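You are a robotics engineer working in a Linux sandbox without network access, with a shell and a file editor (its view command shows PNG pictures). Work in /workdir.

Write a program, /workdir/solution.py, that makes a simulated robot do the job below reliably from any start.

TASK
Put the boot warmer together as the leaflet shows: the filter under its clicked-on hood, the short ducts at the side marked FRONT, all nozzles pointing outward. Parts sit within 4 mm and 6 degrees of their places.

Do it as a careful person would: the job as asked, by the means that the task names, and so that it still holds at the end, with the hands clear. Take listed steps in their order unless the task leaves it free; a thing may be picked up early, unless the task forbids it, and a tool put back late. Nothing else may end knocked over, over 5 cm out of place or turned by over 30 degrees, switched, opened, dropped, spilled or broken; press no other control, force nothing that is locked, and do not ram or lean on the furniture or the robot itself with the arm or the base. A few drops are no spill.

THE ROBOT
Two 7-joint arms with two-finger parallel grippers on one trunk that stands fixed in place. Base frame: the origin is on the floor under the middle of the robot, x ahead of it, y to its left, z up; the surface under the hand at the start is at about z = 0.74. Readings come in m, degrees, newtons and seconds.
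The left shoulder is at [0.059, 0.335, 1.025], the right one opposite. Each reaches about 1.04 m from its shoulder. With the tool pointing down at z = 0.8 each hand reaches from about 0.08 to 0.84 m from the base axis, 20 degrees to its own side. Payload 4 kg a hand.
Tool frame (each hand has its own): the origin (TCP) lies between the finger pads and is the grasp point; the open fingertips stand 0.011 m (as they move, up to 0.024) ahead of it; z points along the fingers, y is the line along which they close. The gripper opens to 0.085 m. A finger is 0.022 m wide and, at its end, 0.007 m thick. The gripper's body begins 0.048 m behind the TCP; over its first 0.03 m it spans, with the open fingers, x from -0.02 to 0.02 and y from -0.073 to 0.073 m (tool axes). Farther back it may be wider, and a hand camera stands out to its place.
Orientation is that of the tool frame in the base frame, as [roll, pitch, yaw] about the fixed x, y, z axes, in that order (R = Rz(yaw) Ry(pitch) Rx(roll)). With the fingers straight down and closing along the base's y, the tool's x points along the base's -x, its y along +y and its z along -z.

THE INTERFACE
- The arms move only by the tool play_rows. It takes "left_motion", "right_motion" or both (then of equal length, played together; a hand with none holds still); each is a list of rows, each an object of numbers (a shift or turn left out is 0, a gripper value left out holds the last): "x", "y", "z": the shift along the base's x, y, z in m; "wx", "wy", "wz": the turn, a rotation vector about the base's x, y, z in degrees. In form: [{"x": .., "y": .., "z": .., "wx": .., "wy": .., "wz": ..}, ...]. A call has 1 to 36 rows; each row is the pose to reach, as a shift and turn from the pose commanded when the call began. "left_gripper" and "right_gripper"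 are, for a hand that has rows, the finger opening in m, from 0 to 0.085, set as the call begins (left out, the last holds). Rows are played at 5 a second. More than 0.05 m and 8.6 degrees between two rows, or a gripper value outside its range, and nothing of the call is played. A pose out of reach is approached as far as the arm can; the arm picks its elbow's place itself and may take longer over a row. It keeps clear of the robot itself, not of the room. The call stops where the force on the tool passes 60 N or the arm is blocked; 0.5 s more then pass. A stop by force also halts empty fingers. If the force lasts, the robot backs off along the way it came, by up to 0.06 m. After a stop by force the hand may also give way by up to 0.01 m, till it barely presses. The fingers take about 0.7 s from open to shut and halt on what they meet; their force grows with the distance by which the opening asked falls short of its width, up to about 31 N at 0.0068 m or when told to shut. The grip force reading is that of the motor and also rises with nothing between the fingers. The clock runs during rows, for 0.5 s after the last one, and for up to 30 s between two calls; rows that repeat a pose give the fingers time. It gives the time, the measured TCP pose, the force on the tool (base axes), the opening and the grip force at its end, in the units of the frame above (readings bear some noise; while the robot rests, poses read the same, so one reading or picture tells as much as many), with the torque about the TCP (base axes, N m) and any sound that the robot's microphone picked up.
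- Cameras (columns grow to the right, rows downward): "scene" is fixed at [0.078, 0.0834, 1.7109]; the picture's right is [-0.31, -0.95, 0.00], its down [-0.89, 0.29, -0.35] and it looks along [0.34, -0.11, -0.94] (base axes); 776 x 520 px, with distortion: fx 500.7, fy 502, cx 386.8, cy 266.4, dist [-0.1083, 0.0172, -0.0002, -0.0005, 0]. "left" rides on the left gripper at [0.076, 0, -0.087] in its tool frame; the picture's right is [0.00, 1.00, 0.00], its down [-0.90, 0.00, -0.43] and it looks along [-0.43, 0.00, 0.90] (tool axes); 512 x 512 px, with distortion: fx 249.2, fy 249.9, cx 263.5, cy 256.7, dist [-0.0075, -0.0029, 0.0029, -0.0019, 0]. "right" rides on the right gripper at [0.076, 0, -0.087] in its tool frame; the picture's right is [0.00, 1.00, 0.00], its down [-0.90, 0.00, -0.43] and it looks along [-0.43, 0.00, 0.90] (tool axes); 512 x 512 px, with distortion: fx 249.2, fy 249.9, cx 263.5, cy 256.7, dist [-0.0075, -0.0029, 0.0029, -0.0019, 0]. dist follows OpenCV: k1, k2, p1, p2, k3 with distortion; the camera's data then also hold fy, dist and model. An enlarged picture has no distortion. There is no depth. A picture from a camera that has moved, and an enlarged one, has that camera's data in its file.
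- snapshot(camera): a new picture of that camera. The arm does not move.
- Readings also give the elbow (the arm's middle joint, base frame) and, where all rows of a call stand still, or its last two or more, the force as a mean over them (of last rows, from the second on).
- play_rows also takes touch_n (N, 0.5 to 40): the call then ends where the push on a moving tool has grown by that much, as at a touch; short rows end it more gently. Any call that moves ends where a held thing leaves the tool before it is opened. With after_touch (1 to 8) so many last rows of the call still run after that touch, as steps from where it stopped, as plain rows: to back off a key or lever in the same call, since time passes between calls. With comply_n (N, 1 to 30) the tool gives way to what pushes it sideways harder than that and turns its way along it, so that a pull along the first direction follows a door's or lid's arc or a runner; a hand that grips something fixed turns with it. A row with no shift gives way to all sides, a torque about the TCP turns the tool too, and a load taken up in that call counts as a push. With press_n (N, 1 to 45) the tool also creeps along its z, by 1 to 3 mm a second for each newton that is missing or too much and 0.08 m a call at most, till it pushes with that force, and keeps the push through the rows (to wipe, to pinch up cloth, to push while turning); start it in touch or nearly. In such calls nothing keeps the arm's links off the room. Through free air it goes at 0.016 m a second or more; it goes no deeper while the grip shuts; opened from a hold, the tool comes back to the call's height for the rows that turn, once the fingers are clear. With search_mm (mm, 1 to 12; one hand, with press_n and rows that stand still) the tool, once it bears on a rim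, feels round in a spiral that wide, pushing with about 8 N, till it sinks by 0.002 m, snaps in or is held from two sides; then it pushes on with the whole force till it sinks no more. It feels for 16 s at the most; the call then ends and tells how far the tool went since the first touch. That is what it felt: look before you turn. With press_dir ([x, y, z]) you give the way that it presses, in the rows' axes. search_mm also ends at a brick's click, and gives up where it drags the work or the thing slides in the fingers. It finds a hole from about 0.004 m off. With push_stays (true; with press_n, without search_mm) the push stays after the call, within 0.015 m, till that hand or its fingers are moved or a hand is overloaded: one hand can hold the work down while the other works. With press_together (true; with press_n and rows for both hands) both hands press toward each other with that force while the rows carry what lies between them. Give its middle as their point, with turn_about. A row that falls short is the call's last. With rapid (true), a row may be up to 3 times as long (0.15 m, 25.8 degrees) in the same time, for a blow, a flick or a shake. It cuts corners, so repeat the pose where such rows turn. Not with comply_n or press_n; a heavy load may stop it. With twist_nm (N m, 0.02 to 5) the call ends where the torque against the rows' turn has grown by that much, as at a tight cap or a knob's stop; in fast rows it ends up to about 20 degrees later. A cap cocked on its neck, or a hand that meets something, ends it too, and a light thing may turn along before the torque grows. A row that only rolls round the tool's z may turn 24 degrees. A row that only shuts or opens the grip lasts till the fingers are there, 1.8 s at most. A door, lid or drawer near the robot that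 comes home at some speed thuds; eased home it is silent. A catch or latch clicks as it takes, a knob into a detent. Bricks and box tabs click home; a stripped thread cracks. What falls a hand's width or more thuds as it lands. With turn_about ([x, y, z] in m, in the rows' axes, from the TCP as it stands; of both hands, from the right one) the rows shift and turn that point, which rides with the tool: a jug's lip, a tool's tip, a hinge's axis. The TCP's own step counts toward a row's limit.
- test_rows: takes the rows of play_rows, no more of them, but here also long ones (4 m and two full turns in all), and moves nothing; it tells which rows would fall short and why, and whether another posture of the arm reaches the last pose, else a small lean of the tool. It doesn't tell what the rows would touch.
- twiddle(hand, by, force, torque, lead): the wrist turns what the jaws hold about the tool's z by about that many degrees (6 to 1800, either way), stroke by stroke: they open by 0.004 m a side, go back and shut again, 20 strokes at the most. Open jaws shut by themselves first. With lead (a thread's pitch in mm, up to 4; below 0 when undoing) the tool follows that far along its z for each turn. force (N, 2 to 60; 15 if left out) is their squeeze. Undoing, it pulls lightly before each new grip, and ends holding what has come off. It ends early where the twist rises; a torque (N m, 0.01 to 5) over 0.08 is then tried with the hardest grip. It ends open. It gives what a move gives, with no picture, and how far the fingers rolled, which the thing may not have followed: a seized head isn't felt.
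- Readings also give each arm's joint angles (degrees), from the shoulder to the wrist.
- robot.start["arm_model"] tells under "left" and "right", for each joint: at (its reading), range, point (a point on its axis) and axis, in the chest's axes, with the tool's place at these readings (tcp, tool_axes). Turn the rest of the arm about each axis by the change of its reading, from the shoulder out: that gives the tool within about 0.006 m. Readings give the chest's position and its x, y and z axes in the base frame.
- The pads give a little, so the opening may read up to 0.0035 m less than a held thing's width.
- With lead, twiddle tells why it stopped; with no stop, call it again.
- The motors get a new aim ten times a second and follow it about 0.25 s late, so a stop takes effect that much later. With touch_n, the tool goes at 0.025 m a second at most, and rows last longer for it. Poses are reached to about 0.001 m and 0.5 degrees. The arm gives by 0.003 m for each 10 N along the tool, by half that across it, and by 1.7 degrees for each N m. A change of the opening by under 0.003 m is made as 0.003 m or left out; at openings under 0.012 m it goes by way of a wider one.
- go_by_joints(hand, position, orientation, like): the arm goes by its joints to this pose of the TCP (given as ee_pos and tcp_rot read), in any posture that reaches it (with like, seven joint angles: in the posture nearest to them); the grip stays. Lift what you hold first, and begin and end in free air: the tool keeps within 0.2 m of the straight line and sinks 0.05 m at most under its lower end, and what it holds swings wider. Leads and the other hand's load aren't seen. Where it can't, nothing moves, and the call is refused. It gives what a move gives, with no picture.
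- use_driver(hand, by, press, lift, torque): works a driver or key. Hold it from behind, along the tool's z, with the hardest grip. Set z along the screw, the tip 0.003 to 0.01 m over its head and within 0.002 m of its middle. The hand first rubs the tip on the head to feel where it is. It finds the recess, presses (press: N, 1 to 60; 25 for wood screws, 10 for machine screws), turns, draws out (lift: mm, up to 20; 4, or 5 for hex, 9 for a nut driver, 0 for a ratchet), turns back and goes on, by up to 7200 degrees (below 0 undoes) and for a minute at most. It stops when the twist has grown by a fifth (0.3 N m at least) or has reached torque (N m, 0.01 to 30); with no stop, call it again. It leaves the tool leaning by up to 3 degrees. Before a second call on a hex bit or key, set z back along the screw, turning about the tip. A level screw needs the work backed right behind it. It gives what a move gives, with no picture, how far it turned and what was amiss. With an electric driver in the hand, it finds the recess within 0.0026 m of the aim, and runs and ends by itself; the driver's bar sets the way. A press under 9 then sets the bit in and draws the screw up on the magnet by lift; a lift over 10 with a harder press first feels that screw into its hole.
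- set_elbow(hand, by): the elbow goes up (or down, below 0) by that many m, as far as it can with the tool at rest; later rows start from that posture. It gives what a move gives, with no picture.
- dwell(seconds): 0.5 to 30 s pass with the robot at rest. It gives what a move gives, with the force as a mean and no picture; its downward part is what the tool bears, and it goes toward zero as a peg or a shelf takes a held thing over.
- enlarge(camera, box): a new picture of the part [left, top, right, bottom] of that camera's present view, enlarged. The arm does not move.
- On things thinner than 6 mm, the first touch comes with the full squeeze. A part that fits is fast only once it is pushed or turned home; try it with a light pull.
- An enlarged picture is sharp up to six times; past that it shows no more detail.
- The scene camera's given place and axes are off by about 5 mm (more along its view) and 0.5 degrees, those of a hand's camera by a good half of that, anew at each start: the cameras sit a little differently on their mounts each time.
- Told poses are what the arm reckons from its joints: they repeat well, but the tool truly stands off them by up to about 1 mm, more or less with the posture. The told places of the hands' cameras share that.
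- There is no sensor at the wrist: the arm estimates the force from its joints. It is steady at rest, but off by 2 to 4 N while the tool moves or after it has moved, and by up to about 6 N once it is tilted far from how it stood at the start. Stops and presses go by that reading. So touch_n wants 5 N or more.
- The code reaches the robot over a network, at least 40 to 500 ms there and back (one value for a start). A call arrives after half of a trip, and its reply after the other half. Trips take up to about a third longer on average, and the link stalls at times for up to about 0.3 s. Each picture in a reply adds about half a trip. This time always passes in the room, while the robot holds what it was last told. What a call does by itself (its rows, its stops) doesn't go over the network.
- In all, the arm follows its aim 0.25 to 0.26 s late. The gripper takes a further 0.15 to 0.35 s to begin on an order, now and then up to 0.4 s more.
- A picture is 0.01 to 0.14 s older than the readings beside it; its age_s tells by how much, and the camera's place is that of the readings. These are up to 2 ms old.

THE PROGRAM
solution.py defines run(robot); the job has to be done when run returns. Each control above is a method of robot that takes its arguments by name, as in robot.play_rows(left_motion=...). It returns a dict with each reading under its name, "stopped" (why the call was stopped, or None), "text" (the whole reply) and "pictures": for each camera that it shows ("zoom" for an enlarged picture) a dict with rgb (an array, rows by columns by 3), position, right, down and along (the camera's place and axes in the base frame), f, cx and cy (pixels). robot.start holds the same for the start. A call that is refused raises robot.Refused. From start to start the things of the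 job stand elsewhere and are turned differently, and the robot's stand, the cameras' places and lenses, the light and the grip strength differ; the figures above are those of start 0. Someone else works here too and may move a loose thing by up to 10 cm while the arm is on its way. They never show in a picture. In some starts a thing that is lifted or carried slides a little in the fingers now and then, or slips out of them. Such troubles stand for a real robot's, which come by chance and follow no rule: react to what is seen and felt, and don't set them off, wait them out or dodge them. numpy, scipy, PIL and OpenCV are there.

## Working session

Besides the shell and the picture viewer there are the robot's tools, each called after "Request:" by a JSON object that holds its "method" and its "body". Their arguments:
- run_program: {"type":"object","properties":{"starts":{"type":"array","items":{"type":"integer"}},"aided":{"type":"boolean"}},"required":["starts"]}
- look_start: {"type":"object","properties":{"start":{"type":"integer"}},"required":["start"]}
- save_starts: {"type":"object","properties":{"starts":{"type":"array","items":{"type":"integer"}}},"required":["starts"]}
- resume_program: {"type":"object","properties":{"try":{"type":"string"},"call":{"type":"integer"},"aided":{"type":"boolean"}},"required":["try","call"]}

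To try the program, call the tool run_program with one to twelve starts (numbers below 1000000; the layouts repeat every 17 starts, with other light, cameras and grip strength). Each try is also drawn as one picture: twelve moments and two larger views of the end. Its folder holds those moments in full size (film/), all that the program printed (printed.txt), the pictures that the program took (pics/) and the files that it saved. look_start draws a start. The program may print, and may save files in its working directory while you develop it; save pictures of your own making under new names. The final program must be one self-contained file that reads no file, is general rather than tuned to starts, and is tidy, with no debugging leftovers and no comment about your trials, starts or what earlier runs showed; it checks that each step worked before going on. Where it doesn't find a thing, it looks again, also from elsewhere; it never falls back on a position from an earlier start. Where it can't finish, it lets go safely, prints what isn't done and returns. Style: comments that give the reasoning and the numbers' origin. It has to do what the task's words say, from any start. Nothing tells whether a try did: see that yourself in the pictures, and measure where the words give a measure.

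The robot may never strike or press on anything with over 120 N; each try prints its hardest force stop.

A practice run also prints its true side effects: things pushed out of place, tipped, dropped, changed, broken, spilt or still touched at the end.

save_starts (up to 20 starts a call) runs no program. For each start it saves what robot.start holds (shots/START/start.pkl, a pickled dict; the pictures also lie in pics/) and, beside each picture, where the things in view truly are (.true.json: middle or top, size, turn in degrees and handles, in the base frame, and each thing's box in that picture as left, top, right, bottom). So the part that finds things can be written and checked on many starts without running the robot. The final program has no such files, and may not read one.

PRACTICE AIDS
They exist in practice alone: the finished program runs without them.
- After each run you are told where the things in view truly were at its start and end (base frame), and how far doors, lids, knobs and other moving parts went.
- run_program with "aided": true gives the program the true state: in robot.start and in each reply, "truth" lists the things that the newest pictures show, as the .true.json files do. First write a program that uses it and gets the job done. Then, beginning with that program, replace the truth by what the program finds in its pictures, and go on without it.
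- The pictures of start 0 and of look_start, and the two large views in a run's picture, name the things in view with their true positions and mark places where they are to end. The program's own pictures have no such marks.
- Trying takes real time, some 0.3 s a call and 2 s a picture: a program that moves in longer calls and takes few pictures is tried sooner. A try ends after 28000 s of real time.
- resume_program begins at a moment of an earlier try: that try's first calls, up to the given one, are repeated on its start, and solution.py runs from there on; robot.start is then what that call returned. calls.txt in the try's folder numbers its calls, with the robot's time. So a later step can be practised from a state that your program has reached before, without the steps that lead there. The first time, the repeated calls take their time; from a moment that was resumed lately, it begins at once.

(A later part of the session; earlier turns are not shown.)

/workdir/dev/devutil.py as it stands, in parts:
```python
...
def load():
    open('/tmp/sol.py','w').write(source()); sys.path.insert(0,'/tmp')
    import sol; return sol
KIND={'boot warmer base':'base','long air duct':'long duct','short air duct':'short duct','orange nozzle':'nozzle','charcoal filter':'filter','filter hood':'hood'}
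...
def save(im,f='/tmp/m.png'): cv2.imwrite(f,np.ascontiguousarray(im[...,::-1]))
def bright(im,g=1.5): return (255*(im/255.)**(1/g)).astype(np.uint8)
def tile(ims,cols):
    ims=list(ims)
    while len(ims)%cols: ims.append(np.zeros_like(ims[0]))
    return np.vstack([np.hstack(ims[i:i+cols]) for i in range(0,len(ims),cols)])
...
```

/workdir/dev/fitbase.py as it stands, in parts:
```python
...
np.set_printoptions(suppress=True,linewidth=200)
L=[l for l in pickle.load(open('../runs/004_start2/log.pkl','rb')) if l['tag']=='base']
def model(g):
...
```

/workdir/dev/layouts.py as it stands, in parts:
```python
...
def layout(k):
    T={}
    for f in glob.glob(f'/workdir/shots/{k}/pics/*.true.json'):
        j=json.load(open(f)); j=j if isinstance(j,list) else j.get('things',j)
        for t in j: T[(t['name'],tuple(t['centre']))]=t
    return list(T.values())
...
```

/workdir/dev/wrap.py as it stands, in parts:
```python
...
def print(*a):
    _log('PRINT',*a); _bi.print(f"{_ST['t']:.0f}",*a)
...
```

```bash
cd /workdir/dev && cat wrap.py build.py devutil.py t23.py mkscenes.py t21.py t19.py sumlog.sh; ls; ls ../runs
```

```text
# ================= development logging (not part of the final program) =================
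import pickle as _pk, time as _tm, traceback as _tb, builtins as _bi
_LOG=open('log.txt','w'); _REC=[]; _T0=_tm.time(); _ST={'t':0,'truth':None,'pic':0}
_KIND={'boot warmer base':'base','long air duct':'long duct','short air duct':'short duct','orange nozzle':'nozzle','charcoal filter':'filter','filter hood':'hood'}
def _log(*a):
    _LOG.write(f"[{_ST['t']:6.1f} c{len(_REC)} p{_ST['pic']}] "+' '.join(str(x) for x in a)+'\n'); _LOG.flush()
def print(*a):
    _log('PRINT',*a); _bi.print(f"{_ST['t']:.0f}",*a)
def _r(v,k=1e3,d=1): return np.round(np.asarray(v,float)*k,d).tolist()
def _vs(b):
    T=[t for t in _ST['truth'] or [] if _KIND.get(t['name'])==b.kind]
    if not T: return ''
    t=min(T,key=lambda t:np.linalg.norm(np.array(t['centre'])-b.centre))
    return f"vs truth {_r(b.centre-t['centre'])} yaw {(bearing(b.pose[:3,0])-t['yaw']+90)%180-90:.1f} lean {lean_of(b):.1f}/{t['tilt']}"
class _Robot:
    def __init__(s,r): s._r=r; s.start=r.start; s.Refused=r.Refused
    def __getattr__(s,name):
        f=getattr(s._r,name)
        def call(**k):
            try: r=f(**k)
            except s.Refused as e:
                _log('REFUSED',name,e); _REC.append((name,k,None)); raise
            _ST['t']=r.get('t',_ST['t'])
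            if r.get('truth'): _ST['truth']=r['truth']+[t for t in _ST['truth'] or [] if not any(u['name']==t['name'] and np.linalg.norm(np.subtract(u['centre'],t['centre']))<.03 for u in r['truth'])][:15]
            q={a:b for a,b in r.items() if a!='pictures'}
            if r.get('pictures'):
                _ST['pic']+=1
                q['pictures']={c:{a:b for a,b in p.items() if a!='rgb'} for c,p in r['pictures'].items()}
            _REC.append((name,k,q))
            if name!='play_rows' and (r.get('heard') or r['stopped']): _log('  ',name,r['stopped'],r.get('heard'))
            if name=='play_rows' and ((r['stopped'] and 'as much as was asked' not in r['stopped']) or r.get('heard') or 'press_n' in k):
                h='left' if 'left_motion' in k else 'right'
                _log('   play',{a:b for a,b in k.items() if 'motion' not in a},'z',_r(r[h+'_ee_pos']),'F',r[h+'_contact_force'],(r['stopped'] or '')[:90],'HEARD '+str(r['heard']) if r.get('heard') else '',[l[:150] for l in r['text'].split('\n') if 'first touch' in l] or '')
            return r
        return call
def _hook(owner,name,after=None,before=None):
    f=owner[name] if isinstance(owner,dict) else getattr(owner,name)
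    def g(*a,**k):
        c=before(*a,**k) if before else None
        r=f(*a,**k)
        if after: after(r,c,*a,**k)
        return r
    if isinstance(owner,dict): owner[name]=g
    else: setattr(owner,name,g)
_SC=[]
_hook(globals(),'agreement',lambda r,c,*a:_SC.append(round(float(r[0]),2)))
def _tilt(t): return int(round(np.degrees(np.arcsin(-t[2,0]))))
_hook(Job,'next_plan',lambda r,c,j,place:_log(f'PLAN place {place}',r[0].part.kind,'direct' if r[1] else 'DETOUR',r[0].side,'w',_r(r[0].grip.width),'tilt',_tilt(r[0].part.pose@r[0].grip.pose),_tilt(r[0].goal.pose@r[0].grip.pose),'from',_r(r[0].part.centre,d=0),f'lean {lean_of(r[0].part):.0f}','to',_r(r[0].goal.centre,d=0),f'lean {lean_of(r[0].goal):.0f}',f'real {_tm.time()-_T0:.0f}'))
def _clr(*a): _SC.clear()
_hook(globals(),'refit',lambda r,c,b,*a:_log('  refit',b.kind,_r(r.centre-b.centre),f'{apart(r.pose,b.pose)[1]:.1f}',_SC[-3:],_vs(r)),_clr)
def _held(r,c,j,arm,v):
    _log('  held',_r(arm.held.centre-c.centre),'turn',_r(turn_between(c.pose,arm.held.pose),1),'n',(len(_SC)-9)//2,max(_SC[:9]),_SC[9:11],_vs(arm.load()[0]))
def _held0(j,arm,v): _SC.clear(); return arm.held
_hook(globals(),'offset',lambda r,c,a,b:_ST.__setitem__('off',(_r(a.centre-b.centre),round(float(r[1]),1))))
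_hook(Job,'find_held',_held,_held0)
_hook(Arm,'feel_to',lambda r,c,arm,g:_log('  feel',_r(r),'F',arm.reading('contact_force')))
_hook(Arm,'set_gap',lambda r,c,arm,g:g==0 and _log('  gap',_r(arm.gap)))
def _sw(r,c,arm,g):
    j=np.array(arm.reading('joint angles')); m=posture(arm.side,arm.tool)[2]
    if abs(j-m).max()>25: _log('  swing',arm.side,j.round(),m.round())
_hook(Arm,'swing_over',_sw)
_hook(Scene,'stray_area',lambda r,c,*a:_log('  stray',int(r)) if r>150 else None)
def _seated(r,c,g,views,o):
    if len(views)<=2: _log('  seated?',g.kind,_SC[-1],_ST['off'],r is not None and _vs(r))
    else: _ST.setdefault('ss',[]).append(_SC[-1] if r else -_SC[-1])
_hook(globals(),'seated_fit',_seated)
_hook(Scene,'__init__',lambda r,c,s,views,b,e:_log('SCENE',len(views),'views; base',_r(b.centre),f'{bearing(b.pose[:3,0]):.1f}','seated',sorted(s.seated),_ST['ss'][-10:],'loose',' '.join(f"{p.kind[:2]}{_r(p.centre,d=0)}{int(lean_of(p))}/{float(agreement(p,views,s.bodies(but=p))[0]):.2f}".replace('.0,',',').replace('.0]',']').replace(' ','') for p in s.loose)))
_PADS=[]
_hook(globals(),'line_up_camera',lambda r,c,v,p:_PADS.append((v,p)))
_hook(Job,'calibrate',lambda r,c,j:_log('CAL',[_r(a.camera.error/IN_SI,1,2) for a in j.arms.values()],[round(float(edges_in_place(p,[v],[])),2) for v,p in _PADS[-2:]]))
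_hook(globals(),'right_way_up',lambda r,c,p,*a:COLOUR[p.kind]==GREY and _wayup(_SC[-(4 if p.kind=='hood' else 2):]))
def _wayup(s):
    if max(s[1:])>s[0]-.1: _log('  way up',s)
def _look(r,c,arm,*b):
    j=_ST.get('job'); sc=j and j.scene
    _ST.setdefault('views',{})[_ST['pic']]=dict(side=arm.side,tool=arm.tool,gap=arm.gap,hands=[(a.tool,a.gap) for a in j.arms.values()],error=arm.camera.error.copy(),table=arm.camera.table,held=arm.held and (arm.held.kind,arm.held.pose),loads=[(x.kind,x.pose) for a in j.arms.values() for x in a.load()],bodies=sc and [(x.kind,x.pose) for x in sc.bodies()],seated=sc and list(sc.seated),call=len(_REC))
_hook(Arm,'picture_of',_look)
_CHAOS=None
def _chaos(robot):
    rng=np.random.default_rng(int(abs(robot.start['left_ee_pos'][0])*1e4+robot.start['pictures']['scene']['f']*100)); left=dict(_CHAOS)
    trav=Job.travel; pick=Job.pick
    def travel(j,arm,goal):
        k=arm.held and arm.held.kind
        if k and left.get(k,0)>0 and j.direct_now and rng.uniform()<left[k]:
            left[k]-=1; fol=arm.follow
            def cut(poses,gap=None):
                del arm.follow
                n=max(2,int(len(poses)*rng.uniform(.1,.7))); poses=poses[:n]; t=poses[-1]
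                fol(poses+[t]*2)
                tip=t@pose_of(rotation=turn(Y if rng.uniform()<.6 else X,rng.choice([-1,1])*rng.uniform(12,25)))
                if arm.is_clear(tip,j.scene.bodies(),0.76):
                    with contextlib.suppress(Trouble): arm.move(tip)
                arm.held=None; arm.set_gap(.085); _log('CHAOS drop',k,_r(arm.tool[:3,3]))
                raise Trouble('dropped on purpose')
            arm.follow=cut
        return trav(j,arm,goal)
    def pk(j,arm,plan):
        if left.get('moved',0)>0 and rng.uniform()<.15:
            left['moved']-=1; a=rng.uniform(0,360); d=rng.uniform(.015,.1)*turn(Z,a)@X
            plan.part.pose=shifted(plan.part.pose,d); _log('CHAOS belief',plan.part.kind,_r(d))
        return pick(j,arm,plan)
    _hook(Job,'next_plan',lambda r,c,j,place:setattr(j,'direct_now',r[1]))
    Job.travel=travel; Job.pick=pk
def run(robot):
    if _CHAOS: _chaos(robot)
    try:
        j=Job(_Robot(robot)); _ST['job']=j; j.assemble()
    except Exception:
        _log(_tb.format_exc()); _bi.print(_tb.format_exc()[-600:])
    finally:
        _log('END real',round(_tm.time()-_T0))
        _pk.dump(dict(rec=_REC,views=_ST.get('views'),start={k:v for k,v in robot.start.items() if k!='pictures'}),open('rec.pkl','wb'))
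import sys
from devutil import source
s=source()
if 'final' not in sys.argv: s+=open('/workdir/dev/wrap.py').read()
for a in sys.argv[1:]:
    if a[0]=='{': s=s.replace('_CHAOS=None','_CHAOS='+a)
open('/workdir/solution.py','w').write(s); compile(s,'s','exec'); print(len(s.splitlines()),'lines')
import pickle,glob,numpy as np,cv2,sys,importlib,types,os
from scipy.spatial.transform import Rotation
def source():
    return '\n\n'.join(open(f).read().rstrip('\n')+'\n' for f in sorted(glob.glob('/workdir/dev/src/*.py')))
def load():
    open('/tmp/sol.py','w').write(source()); sys.path.insert(0,'/tmp')
    import sol; return sol
KIND={'boot warmer base':'base','long air duct':'long duct','short air duct':'short duct','orange nozzle':'nozzle','charcoal filter':'filter','filter hood':'hood'}
def truth_bodies(S,truth):
    out=[]
    for t in truth:
        if t['name'] in KIND:
            k=KIND[t['name']]; R=S.turn(S.Z,t['yaw']); c=np.array(t['centre'])
            b=S.Body(k,S.pose_of(c-R@(S.SHAPES[k].centre if k!='base' else [0,0,.028]),R)); b.tilt=t['tilt']; b.true_centre=c; out.append(b)
    return out
def survey_data(n):
    d=pickle.load(open(glob.glob(f'/workdir/runs/00[89]_start{n}/survey.pkl')[0],'rb'))
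    T={}
    for e in d:
        for t in e['truth'] or []: T[(t['name'],tuple(t['centre']))]=t
    return d,list(T.values())
STARTS=[102,103,105,106,107,108,109,110,111,113,116,117]
def save(im,f='/tmp/m.png'): cv2.imwrite(f,np.ascontiguousarray(im[...,::-1]))
def bright(im,g=1.5): return (255*(im/255.)**(1/g)).astype(np.uint8)
def tile(ims,cols):
    ims=list(ims)
    while len(ims)%cols: ims.append(np.zeros_like(ims[0]))
    return np.vstack([np.hstack(ims[i:i+cols]) for i in range(0,len(ims),cols)])
def tool_of(S,r,h): return S.pose_of(r[h+'_ee_pos'],Rotation.from_euler('xyz',r[h+'_tcp_rot'],degrees=True).as_matrix())
def views_of(S,n):
    d,T=survey_data(n); cams={}
    for h in('left','right'):
        cams[h]=S.Camera(pickle.load(open(f'/workdir/shots/{n%17}/start.pkl','rb'))['pictures'][h] if 0 else [e for e in d if e['cam']==h][0]['pic'])
    V={'survey':[],'cal':[]}
    for e in d:
        if e['cam']!='scene':
            h=e['cam']; v=S.View(e['pic'],cams[h],[S.hand_body(tool_of(S,e['r'],h),e['r'][h+'_finger_gap'])]); v.hand=h; V[e['tag']].append(v)
    return V['survey'],V['cal'],cams,truth_bodies(S,T)
PAL=np.array([(120,100,60),(0,110,0),(255,255,255),(90,90,255),(0,255,255),(255,128,0),(0,0,0)],np.uint8)
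def overlay(S,v,bodies,others=(),span=1.5,by_colour=False,g=1.5,k=1):
    im=bright(v.rgb,g)
    if k>1: im=cv2.resize(im,None,fx=k,fy=k,interpolation=cv2.INTER_CUBIC)
    for b in bodies:
        p,r,m,_=v.match(b,[o for o in list(bodies)+list(others) if o is not b],span*1e-3,by_colour)
        if not len(p): continue
        uv,_=v.project(p); n=S.unit(r@v.pose[:3,:2])
        for a,c in zip(uv,uv+n*m[:,None]):
            a=(a+.5)*k-.5; c=(c+.5)*k-.5
            ok=np.isfinite(c).all()
            if ok: cv2.line(im,tuple((a*16).astype(int).tolist()),tuple((c*16).astype(int).tolist()),(255,255,0),1,cv2.LINE_AA,4)
            cv2.circle(im,tuple((a*16).astype(int).tolist()),14,(0,255,0) if ok else (255,0,255),-1,cv2.LINE_AA,4)
    return im
class Run:
    """A recorded try: view(k) rebuilds the k-th enlarged picture."""
    def __init__(s,S,name):
        s.S=S; s.dir=f'/workdir/runs/{name}'; d=pickle.load(open(s.dir+'/rec.pkl','rb')); s.rec=d['rec']; s.info=d['views']; s.start=d['start']
        s.files=sorted(glob.glob(s.dir+'/pics/*_zoom.png'),key=lambda f:int(os.path.basename(f).split('_')[0])); s.pics=[r for r in s.rec if r[0]=='enlarge' and r[2]]
    def view(s,k):
        S=s.S; i=s.info[k]; p=dict(s.pics[k-1][2]['pictures']['zoom']); p['rgb']=cv2.imread(s.files[k-1])[...,::-1].copy()
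        c=S.Camera.__new__(S.Camera); c.table=i['table']; c.error=i['error'].copy()
        v=S.View(p,c,[S.hand_body(*h) for h in i.get('hands',[(i['tool'],i['gap'])])]); v.tool=i['tool']; v.side=i['side']; v.gap=i['gap']
        v.truth=s.pics[k-1][2].get('truth') or []; v.bodies=[S.Body(*b) for b in i['bodies'] or []]
        v.held=i['held'] and S.Body(i['held'][0],i['tool']@i['held'][1])
        return v
from devutil import *
S=load()
def heights(sc):
    H=(sc.unknown*np.arange(1,S.LAYERS+1)[:,None,None]).max(0); im=cv2.applyColorMap((H*255/S.LAYERS).astype(np.uint8),cv2.COLORMAP_TURBO)[...,::-1].copy(); im[H==0]=0
    for b in sc.bodies(): im[S.GRID.cell(S.carry(b.pose,b.shape.points))]=(255,255,255)
    return cv2.resize(im[::-1,::-1],None,fx=2.2,fy=2.2,interpolation=cv2.INTER_NEAREST)
R=Run(S,'013_start25'); ims=[]
for ks in (range(154,160),range(193,207)):
    views=[R.view(k) for k in ks]; last=R.view(ks[-1]+1)
    sc=S.Scene(views,last.bodies[0],last and R.info[ks[-1]+1]['seated']); ims.append(heights(sc))
h,w=ims[0].shape[:2]
ims+= [cv2.resize(bright(R.view(k).rgb),(w,h)) for k in (195,196)]
save(tile(ims,2))
from devutil import *
from multiprocessing import Pool
S=load(); cv2.setNumThreads(1)
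def one(name):
    R=Run(S,name); views=[R.view(k) for k in (7,9,11,13,15,17)]; last=R.view(19)
    for v in views: v.camera.error=[i['error'] for k,i in R.info.items() if k>18 and i['side']==v.side][0]
    sc=S.Scene(views,last.bodies[0],[])
    return name,sc.base.pose,[(b.kind,b.pose) for b in sc.loose],np.packbits(sc.unknown),sc.unknown.shape
names=[os.path.basename(d) for d in sorted(glob.glob('/workdir/runs/01[12]_*'))]
with Pool(2) as p: out=p.map(one,names)
for o in out: print(o[0],len(o[2]),[(k[:2],round(S.lean_of(S.Body(k,p)))) for k,p in o[2] if S.lean_of(S.Body(k,p))>.9])
pickle.dump(out,open('scenes.pkl','wb'))
# plans for the untouched scenes
from t19 import *
def clean(i):
    sc=scene_of(i); J=S.Job.__new__(S.Job); J.scene=sc; s=[]; t0=time.time()
    for p in range(10):
        for _ in range(3):
            plan,direct=J.next_plan(p); sc.loose.remove(plan.part); s.append(desc(plan).replace('0>0','')+('' if direct else '!')+f'c{plan.grip.cost:.1f}')
            if direct: sc.seated[p]=plan.goal; break
            sc.loose.append(plan.goal)
    return SCN[i][0][4:]+' '+' '.join(s)+f' t{time.time()-t0:.0f}'
with Pool(2) as p:
    for o in p.imap(clean,range(len(SCN))): print(o)
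# recovery planning from random falls
from devutil import *
import time,collections
from multiprocessing import Pool
S=load(); cv2.setNumThreads(1)
SCN=pickle.load(open('scenes.pkl','rb'))
def scene_of(i):
    name,bp,loose,unk,shape=SCN[i%len(SCN)]
    sc=S.Scene.__new__(S.Scene); sc.base=S.Body('base',bp); sc.loose=[S.Body(*b) for b in loose]; sc.seated={}
    sc.unknown=np.unpackbits(unk)[:np.prod(shape)].reshape(shape).astype(bool); return sc
def case(seed):
    rng=np.random.default_rng(seed); sc=scene_of(seed); place=int(rng.integers(10))
    for p in range(place+1):
        g=S.seat(sc.base,p); part=[b for b in sc.loose if b.kind==g.kind]; part=part[rng.integers(len(part))]; sc.loose.remove(part)
        if p<place: sc.seated[p]=g
    rests=S.RESTS[g.kind][1:]
    for _ in range(200):
        r=int(rng.integers(len(rests))); xy=part.centre[:2]+(g.centre-part.centre)[:2]*rng.uniform()**2+rng.normal(0,.035,2); yaw=rng.uniform(0,360)
        for level in (S.TABLE_Z,S.TABLE_Z+.056):
            b=S.resting(g.kind,rests[r],yaw,xy,level)
            if level>.75 and (abs(S.carry(S.inverse(sc.base.pose),b.centre)[:2])>[.09,.07]).any(): continue
            if b.clearance(sc.bodies()[int(level>.75):])>0.0005 and not sc.in_unknown(b.centre+[0,0,0]):
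                sc.loose.append(b); return sc,place,b,r+1
    return None
def desc(p):
    a=p.part.pose@p.grip.pose; b=p.goal.pose@p.grip.pose; l=lambda t:int(round(np.degrees(np.arcsin(-t[2,0]))))
    return f"{p.part.kind[:2]}{S.lean_of(p.part):.0f}>{S.lean_of(p.goal):.0f}:{p.side[0]}w{p.grip.width*1e3:.0f}t{l(a)}/{l(b)}"
def one(seed):
    c=case(seed)
    if not c: return None
    sc,place,b,r=c; t0=time.time(); J=S.Job.__new__(S.Job); J.scene=sc; s=[]; ok=False; onb=int(b.corners[:,2].min()>.76)
    head=f'{seed} place {place} {b.kind} rest {r} {"ON BASE " if onb else ""}gap {b.clearance(sc.bodies(but=b)[onb:],.05)*1e3:.0f}'
    try:
        for p in range(place,10):
            for _ in range(8):
                plan,direct=J.next_plan(p); sc.loose.remove(plan.part)
                if not direct or S.lean_of(plan.part)>5 or plan.part is b: s.append(desc(plan))
                if direct: sc.seated[p]=plan.goal; break
                sc.loose.append(plan.goal)
            else: raise S.Trouble('loop')
            if all(S.lean_of(x)<5 and x is not b for x in sc.loose): break
        ok=True
    except S.Trouble as e: s.append(str(e))
    return b.kind,r,ok,len(s),f'{head}: '+' '.join(s)+f' t {time.time()-t0:.0f}'
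if __name__=='__main__':
    seeds=range(*map(int,sys.argv[1].split('-'))) if '-' in sys.argv[1] else [int(a) for a in sys.argv[1:]]
    st=collections.defaultdict(list)
    with Pool(2) as p:
        for o in p.imap(one,seeds):
            if o:
                st[o[:2]].append(o[2:4])
                if not o[2] or o[3]>3 or '-' not in sys.argv[1]: print(o[4],flush=True)
    for k in sorted(st): print(k,f'{sum(a for a,b in st[k])}/{len(st[k])}',np.round(np.mean([b for a,b in st[k]]),1),end='; ')
#!/bin/bash
# summary of a run number
for d in /workdir/runs/$1_*; do echo "== $(basename $d) $(grep -c PLAN $d/log.txt) plans, $(grep -c search_mm $d/log.txt) searches, $(grep -c '  held' $d/log.txt) looks, $(grep -c REFUSED $d/log.txt) refused; $(tail -1 $d/log.txt)"; grep "PRINT\|Traceback\|Error" $d/log.txt | grep -v "is put together" | cut -c1-150 | head -${2:-8}; done
base0.py
build.py
cal2_left.npy
cal2_right.npy
calls.py
collect.py
colstat.py
devutil.py
fitbase.py
geo.py
layouts.py
lvq.py
lvq2.py
mkscenes.py
mont.py
rect.py
scenes.pkl
showsurvey.py
src
src_v1
src_v2
src_v3
sumlog.sh
t1.py
t10.py
t11.py
t12.py
t13.py
t14.py
t15.py
t16.py
t17.py
t18.py
t19.py
t2.py
t20.py
t21.py
t22.py
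t23.py
t24.py
t3.py
t4.py
t5.py
t6.py
t7.py
t8.py
t9.py
wrap.py
002_start2
003_start2
004_start2
005_start2
006_start2
007_start2
008_start0
008_start5
009_start102
009_start103
009_start105
009_start106
009_start107
009_start108
009_start109
009_start110
009_start111
009_start113
009_start116
009_start117
010_start0
010_start2
011_start17
011_start19
011_start22
011_start26
012_start18
012_start20
012_start21
012_start23
012_start24
012_start25
012_start28
012_start31
013_start17
013_start21
013_start22
013_start25
```

```bash
cd /workdir/dev && cp -r src src_v4 && export OMP_NUM_THREADS=1 && time python3 t23.py
```

```text
real	0m13.731s
user	0m13.563s
sys	0m0.160s
```

View /tmp/m.png

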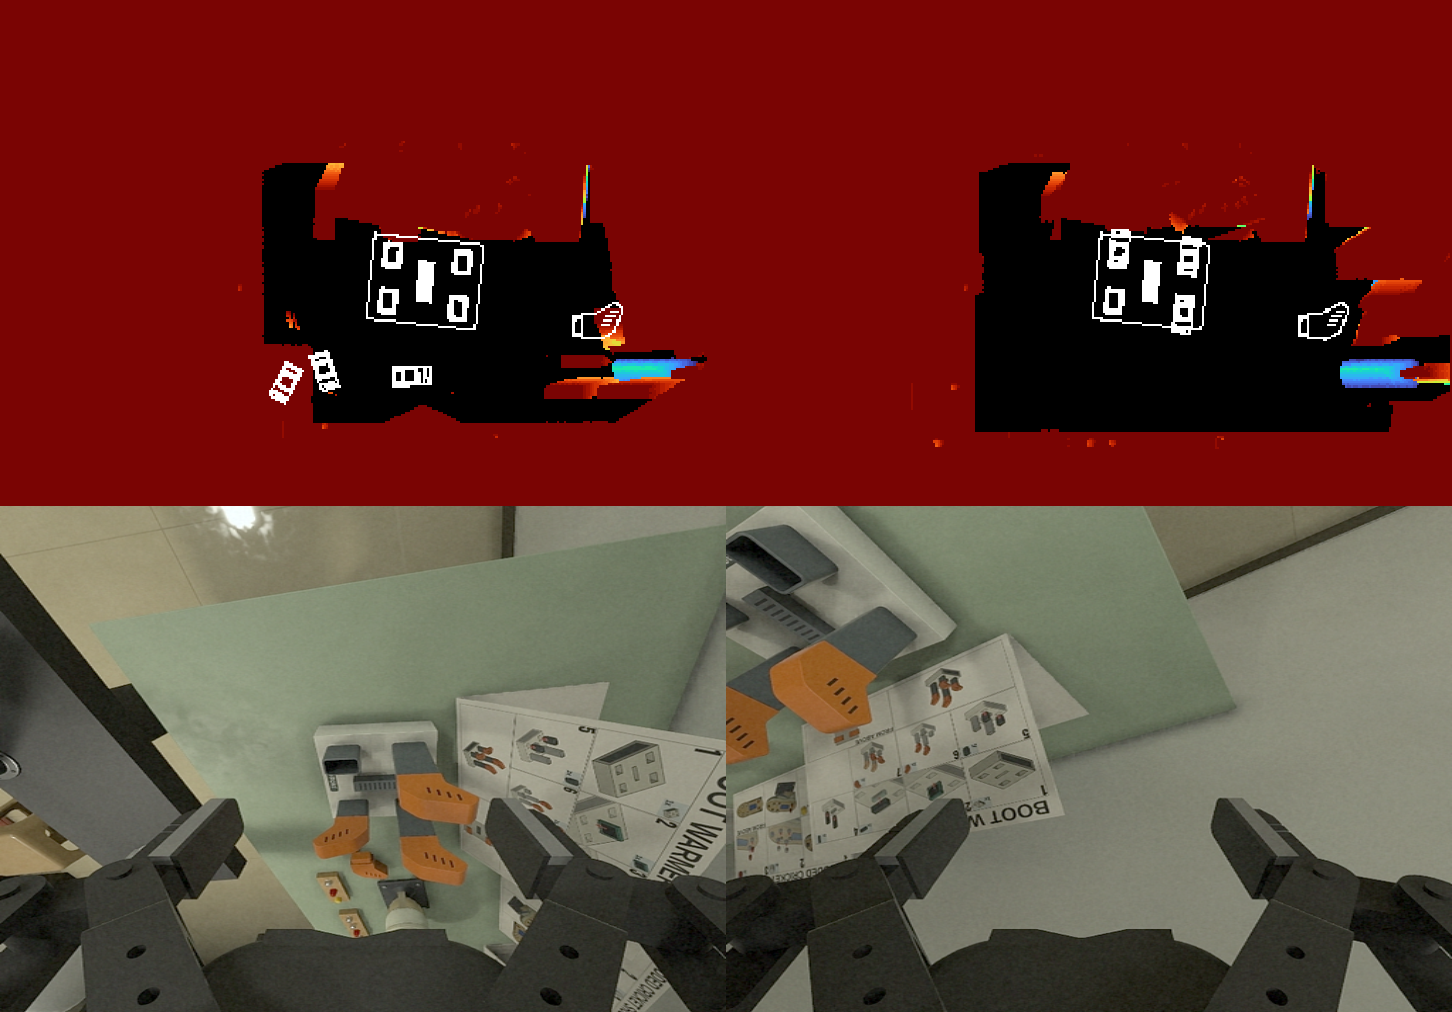

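```bash
cd /workdir/dev && ls ../shots | tr '\n' ' '; ls ../shots/0 ../shots/0/pics; cat > t25.py <<'E'
from devutil import *
import json
ims=[]; names={}
for n in range(17):
    f=glob.glob(f'/workdir/shots/{n}/pics/*scene.png')[0]
    im=cv2.imread(f)[...,::-1][20:420,60:760]
    im=cv2.resize(bright(im,1.2),(490,280),interpolation=cv2.INTER_AREA); cv2.putText(im,str(n),(5,25),0,.8,(255,255,0),2); ims.append(im)
    T=json.load(open(f.replace('.png','.true.json')))
    T=T['things'] if isinstance(T,dict) and 'things' in T else T
    print(n,[(t['name'][:14],np.round(t.get('centre',t.get('top')),2).tolist(),np.round(t['size'],2).tolist()) for t in T if t['name'] not in KIND and 'leaflet' not in t['name']][:8])
save(tile(ims,3))
E
python3 t25.py | cut -c1-420
```

```text
0 1 10 11 12 13 14 15 16 2 3 4 5 6 7 8 9 ../shots/0:
pics
start.pkl

../shots/0/pics:
000_left.json
000_left.png
000_left.true.json
000_right.json
000_right.png
000_right.true.json
000_scene.json
000_scene.png
000_scene.true.json
0 [('silver stud', [0.36, -0.34, 0.76], [0.02, 0.02, 0.02]), ('red heel stud', [0.36, -0.38, 0.76], [0.02, 0.02, 0.02]), ('short stud blo', [0.36, -0.38, 0.75], [0.13, 0.04, 0.02]), ('yellow toe cle', [0.36, -0.42, 0.76], [0.02, 0.02, 0.02])]
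1 [('silver stud', [0.31, -0.38, 0.76], [0.02, 0.02, 0.02]), ('red heel stud', [0.31, -0.43, 0.76], [0.02, 0.02, 0.02]), ('short stud blo', [0.31, -0.43, 0.75], [0.13, 0.04, 0.02]), ('yellow toe cle', [0.31, -0.48, 0.76], [0.02, 0.02, 0.02])]
2 [('silver stud', [0.36, -0.34, 0.76], [0.02, 0.02, 0.02]), ('red heel stud', [0.36, -0.38, 0.76], [0.02, 0.02, 0.02]), ('short stud blo', [0.36, -0.38, 0.75], [0.13, 0.04, 0.02]), ('yellow toe cle', [0.36, -0.42, 0.76], [0.02, 0.02, 0.02])]
3 [('silver stud', [0.36, -0.34, 0.76], [0.02, 0.02, 0.02]), ('red heel stud', [0.36, -0.38, 0.76], [0.02, 0.02, 0.02]), ('short stud blo', [0.36, -0.38, 0.75], [0.13, 0.04, 0.02]), ('yellow toe cle', [0.36, -0.42, 0.76], [0.02, 0.02, 0.02])]
4 [('silver stud', [0.36, -0.48, 0.76], [0.02, 0.02, 0.02]), ('red heel stud', [0.36, -0.53, 0.76], [0.02, 0.02, 0.02]), ('short stud blo', [0.36, -0.53, 0.75], [0.13, 0.04, 0.02]), ('yellow toe cle', [0.36, -0.57, 0.76], [0.02, 0.02, 0.02])]
5 []
6 [('silver stud', [0.31, -0.48, 0.76], [0.02, 0.02, 0.02]), ('red heel stud', [0.31, -0.53, 0.76], [0.02, 0.02, 0.02]), ('short stud blo', [0.31, -0.53, 0.75], [0.13, 0.04, 0.02]), ('yellow toe cle', [0.31, -0.57, 0.76], [0.02, 0.02, 0.02]), ('silver stud', [0.31, -0.69, 0.76], [0.02, 0.02, 0.02])]
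7 [('silver stud', [0.41, -0.28, 0.76], [0.02, 0.02, 0.02]), ('red heel stud', [0.41, -0.33, 0.76], [0.02, 0.02, 0.02]), ('short stud blo', [0.41, -0.33, 0.75], [0.13, 0.04, 0.02]), ('yellow toe cle', [0.41, -0.38, 0.76], [0.02, 0.02, 0.02])]
8 [('silver stud', [0.36, -0.48, 0.76], [0.02, 0.02, 0.02]), ('red heel stud', [0.36, -0.53, 0.76], [0.02, 0.02, 0.02]), ('short stud blo', [0.36, -0.53, 0.75], [0.13, 0.04, 0.02]), ('yellow toe cle', [0.36, -0.57, 0.76], [0.02, 0.02, 0.02])]
9 [('silver stud', [0.77, -0.34, 0.76], [0.02, 0.02, 0.02]), ('red heel stud', [0.8, -0.37, 0.76], [0.02, 0.02, 0.02])]
10 [('silver stud', [0.31, -0.38, 0.76], [0.02, 0.02, 0.02]), ('red heel stud', [0.31, -0.43, 0.76], [0.02, 0.02, 0.02]), ('short stud blo', [0.31, -0.43, 0.75], [0.13, 0.04, 0.02]), ('yellow toe cle', [0.31, -0.48, 0.76], [0.02, 0.02, 0.02])]
11 [('silver stud', [0.77, -0.34, 0.76], [0.02, 0.02, 0.02]), ('red heel stud', [0.8, -0.37, 0.76], [0.02, 0.02, 0.02]), ('short stud blo', [0.8, -0.37, 0.75], [0.13, 0.04, 0.02])]
12 [('silver stud', [0.36, -0.28, 0.76], [0.02, 0.02, 0.02]), ('red heel stud', [0.36, -0.33, 0.76], [0.02, 0.02, 0.02]), ('short stud blo', [0.36, -0.33, 0.75], [0.13, 0.04, 0.02]), ('yellow toe cle', [0.36, -0.38, 0.76], [0.02, 0.02, 0.02])]
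13 [('silver stud', [0.31, -0.38, 0.76], [0.02, 0.02, 0.02]), ('red heel stud', [0.31, -0.43, 0.76], [0.02, 0.02, 0.02]), ('short stud blo', [0.31, -0.43, 0.75], [0.13, 0.04, 0.02]), ('yellow toe cle', [0.31, -0.48, 0.76], [0.02, 0.02, 0.02])]
14 []
15 [('silver stud', [0.31, -0.38, 0.76], [0.02, 0.02, 0.02])]
16 [('silver stud', [0.36, -0.28, 0.76], [0.02, 0.02, 0.02]), ('red heel stud', [0.36, -0.33, 0.76], [0.02, 0.02, 0.02]), ('short stud blo', [0.36, -0.33, 0.75], [0.13, 0.04, 0.02]), ('yellow toe cle', [0.36, -0.38, 0.76], [0.02, 0.02, 0.02])]
```

View /tmp/m.png

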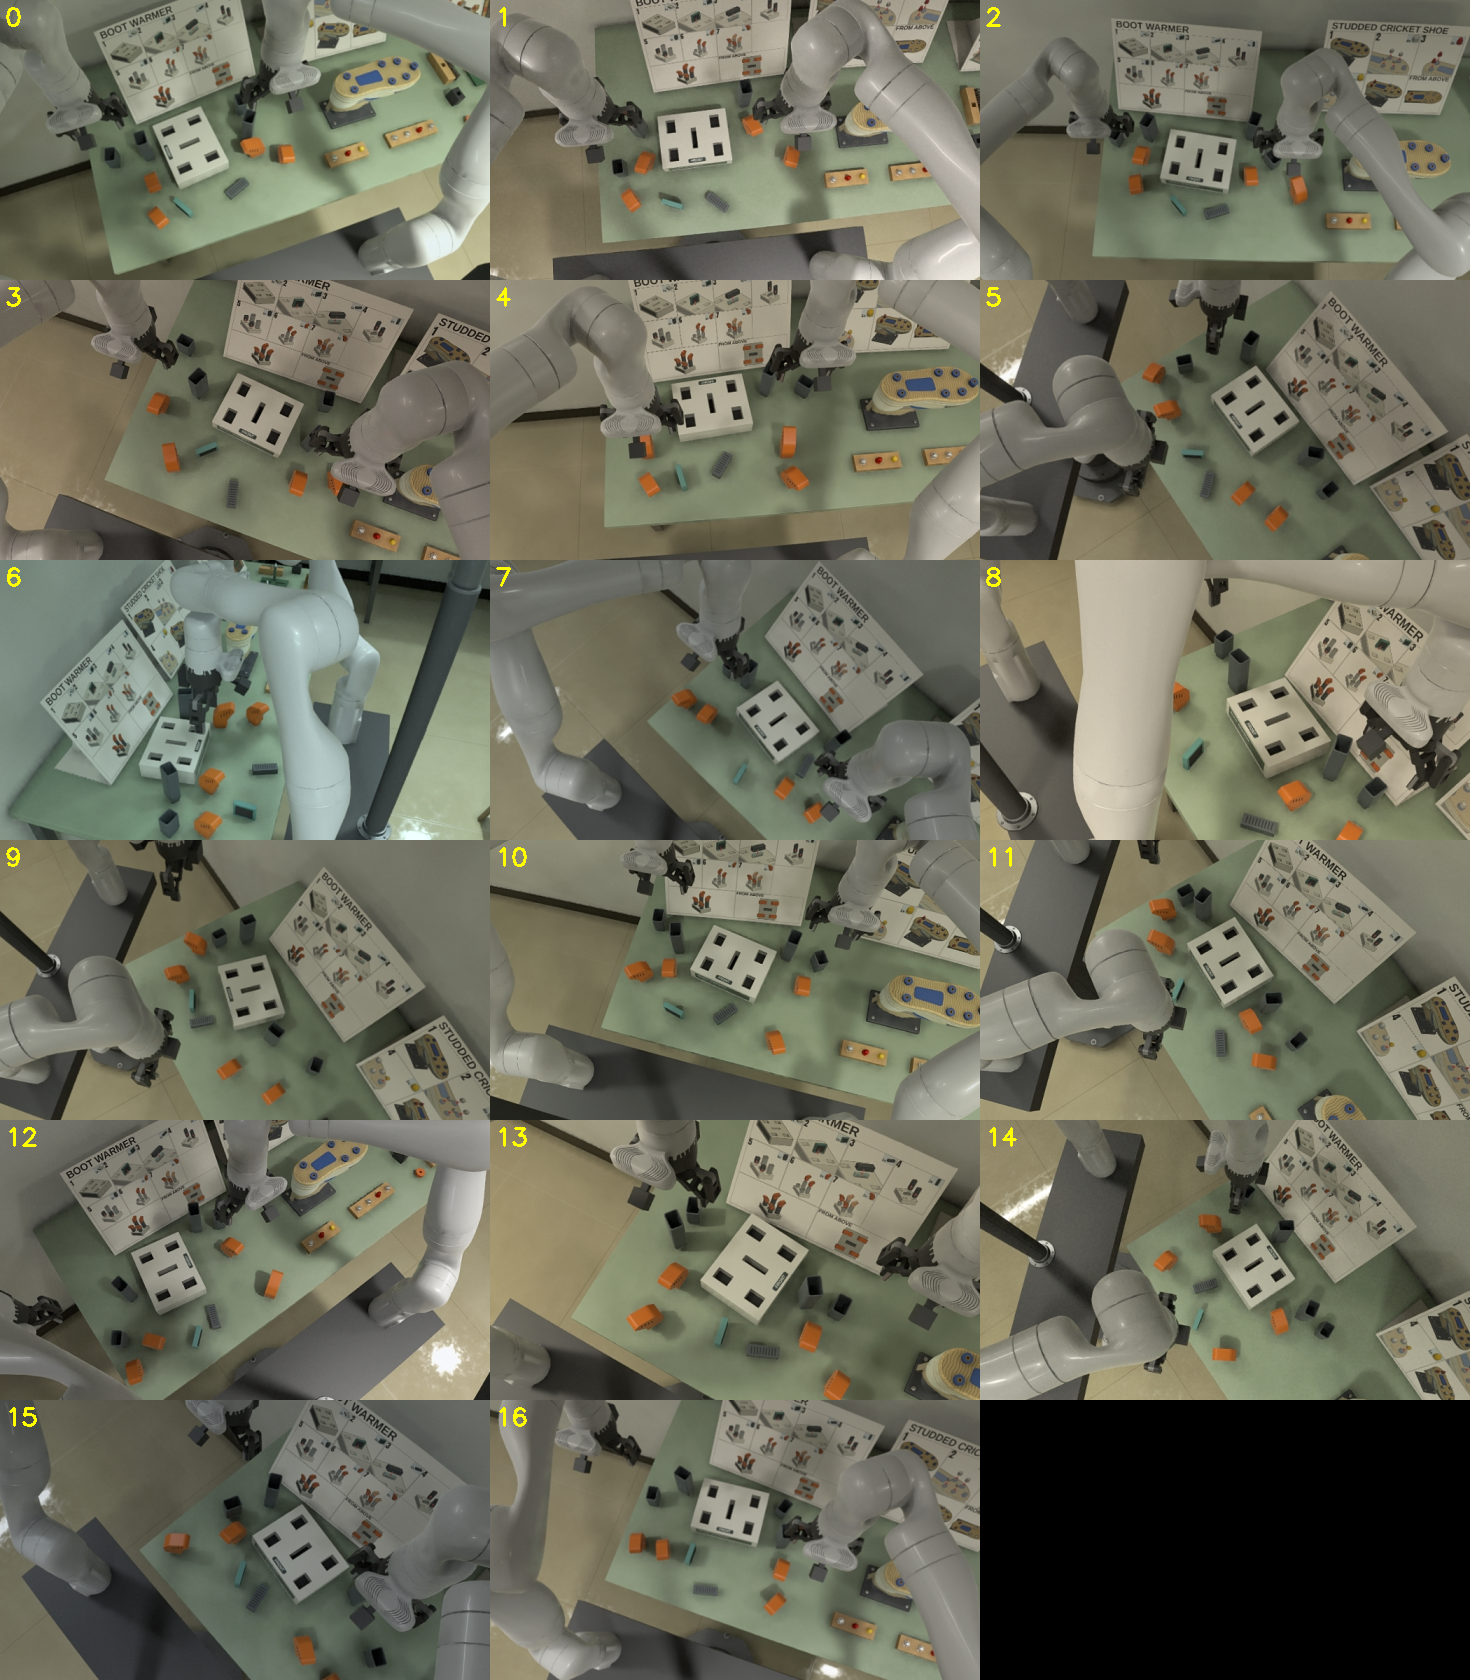

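```bash
cd /workdir/dev && grep -B3 "slipped" ../runs/012_start20/log.txt ../runs/013_start21/log.txt ../runs/01[01]*/log.txt | grep -v refit | cut -c1-230 | sed 's#../runs/##; s#/log.txt##' | head -40
```

```text
012_start20-[ 148.4 c85 p30]   feel 0.7 F [2.3, 1.0, 0.5]
012_start20-[ 153.8 c89 p30]   gap 24.7
012_start20-[ 155.3 c90 p30]    play {} z [329.3, 15.0, 803.4] F [1.7, 0.6, -1.6] stopped in row 4 (left hand): the held thing left the tool; the commanded pose is now the   
012_start20:[ 155.3 c90 p30] PRINT Looking again: the hood slipped out of the fingers.
--
012_start20-[ 417.3 c238 p71]   feel 0.1 F [0.3, -0.3, 0.6]
012_start20-[ 422.5 c242 p71]   gap 32.3
012_start20-[ 426.4 c244 p71]    play {} z [623.2, 187.3, 977.7] F [1.8, 0.7, -0.6] stopped in row 10 (left hand): the held thing left the tool; the commanded pose is now the HEARD thud 
012_start20:[ 426.4 c244 p71] PRINT Looking again: the short duct slipped out of the fingers.
--
012_start20-[ 915.3 c489 p131]   feel -0.2 F [0.5, 0.7, 0.7]
012_start20-[ 920.7 c493 p131]   gap 32.3
012_start20-[ 925.9 c495 p131]    play {} z [455.5, 131.6, 950.1] F [1.2, 1.6, 0.5] stopped in row 16 (left hand): the held thing left the tool; the commanded pose is now the HEARD thud 
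012_start20:[ 925.9 c495 p131] PRINT Looking again: the nozzle slipped out of the fingers.
--
013_start21-[ 400.2 c127 p36]   feel 0.1 F [1.6, -1.0, -0.2]
013_start21-[ 406.8 c131 p36]   gap 60.0
013_start21-[ 416.2 c134 p36]    play {} z [364.6, -37.9, 943.6] F [0.6, -0.9, -1.8] stopped in row 9 (right hand): the held thing left the tool; the commanded pose is now the HEARD thud, thud, thud 
013_start21:[ 416.2 c134 p36] PRINT Looking again: the filter slipped out of the fingers.
```

```bash
cd /workdir/dev && python3 - <<'E'
import re,glob,collections
d=collections.defaultdict(list)
for f in sorted(glob.glob('../runs/01[123]*/log.txt')):
    prev=''
    for l in open(f):
        m=re.search(r'refit (.*?) \[.*?\] [\d.]+ \[(.*?)\]',l)
        if m: d[m[1],'pick' if 'PLAN' in prev or 'CHAOS' in prev else 'other'].append((max(map(float,m[2].split(','))),f[8:19]))
        if 'stray' not in l and 'swing' not in l and 'REFUSED' not in l: prev=l
for k,v in sorted(d.items()): print(k,len(v),sorted(v)[:5])
E
```

```text
('base', 'other') 231 [(0.66, '012_start23'), (0.67, '012_start23'), (0.7, '011_start22'), (0.7, '012_start23'), (0.71, '011_start22')]
('filter', 'other') 3 [(0.68, '013_start22'), (0.75, '013_start22'), (0.95, '013_start25')]
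('filter', 'pick') 21 [(0.79, '012_start25'), (0.79, '013_start25'), (0.82, '011_start17'), (0.84, '012_start24'), (0.86, '011_start22')]
('hood', 'other') 1 [(0.98, '013_start17')]
('hood', 'pick') 18 [(0.59, '013_start17'), (0.75, '012_start23'), (0.8, '012_start20'), (0.86, '012_start20'), (0.87, '011_start22')]
('long duct', 'pick') 31 [(0.81, '012_start23'), (0.84, '012_start23'), (0.86, '012_start31'), (0.87, '012_start18'), (0.88, '011_start22')]
('nozzle', 'other') 2 [(0.96, '013_start25'), (0.96, '013_start25')]
('nozzle', 'pick') 53 [(0.85, '011_start19'), (0.86, '012_start21'), (0.87, '011_start17'), (0.87, '011_start19'), (0.87, '012_start24')]
('short duct', 'other') 1 [(0.93, '011_start22')]
('short duct', 'pick') 32 [(0.76, '012_start23'), (0.86, '012_start20'), (0.88, '012_start25'), (0.89, '012_start23'), (0.9, '012_start23')]
```

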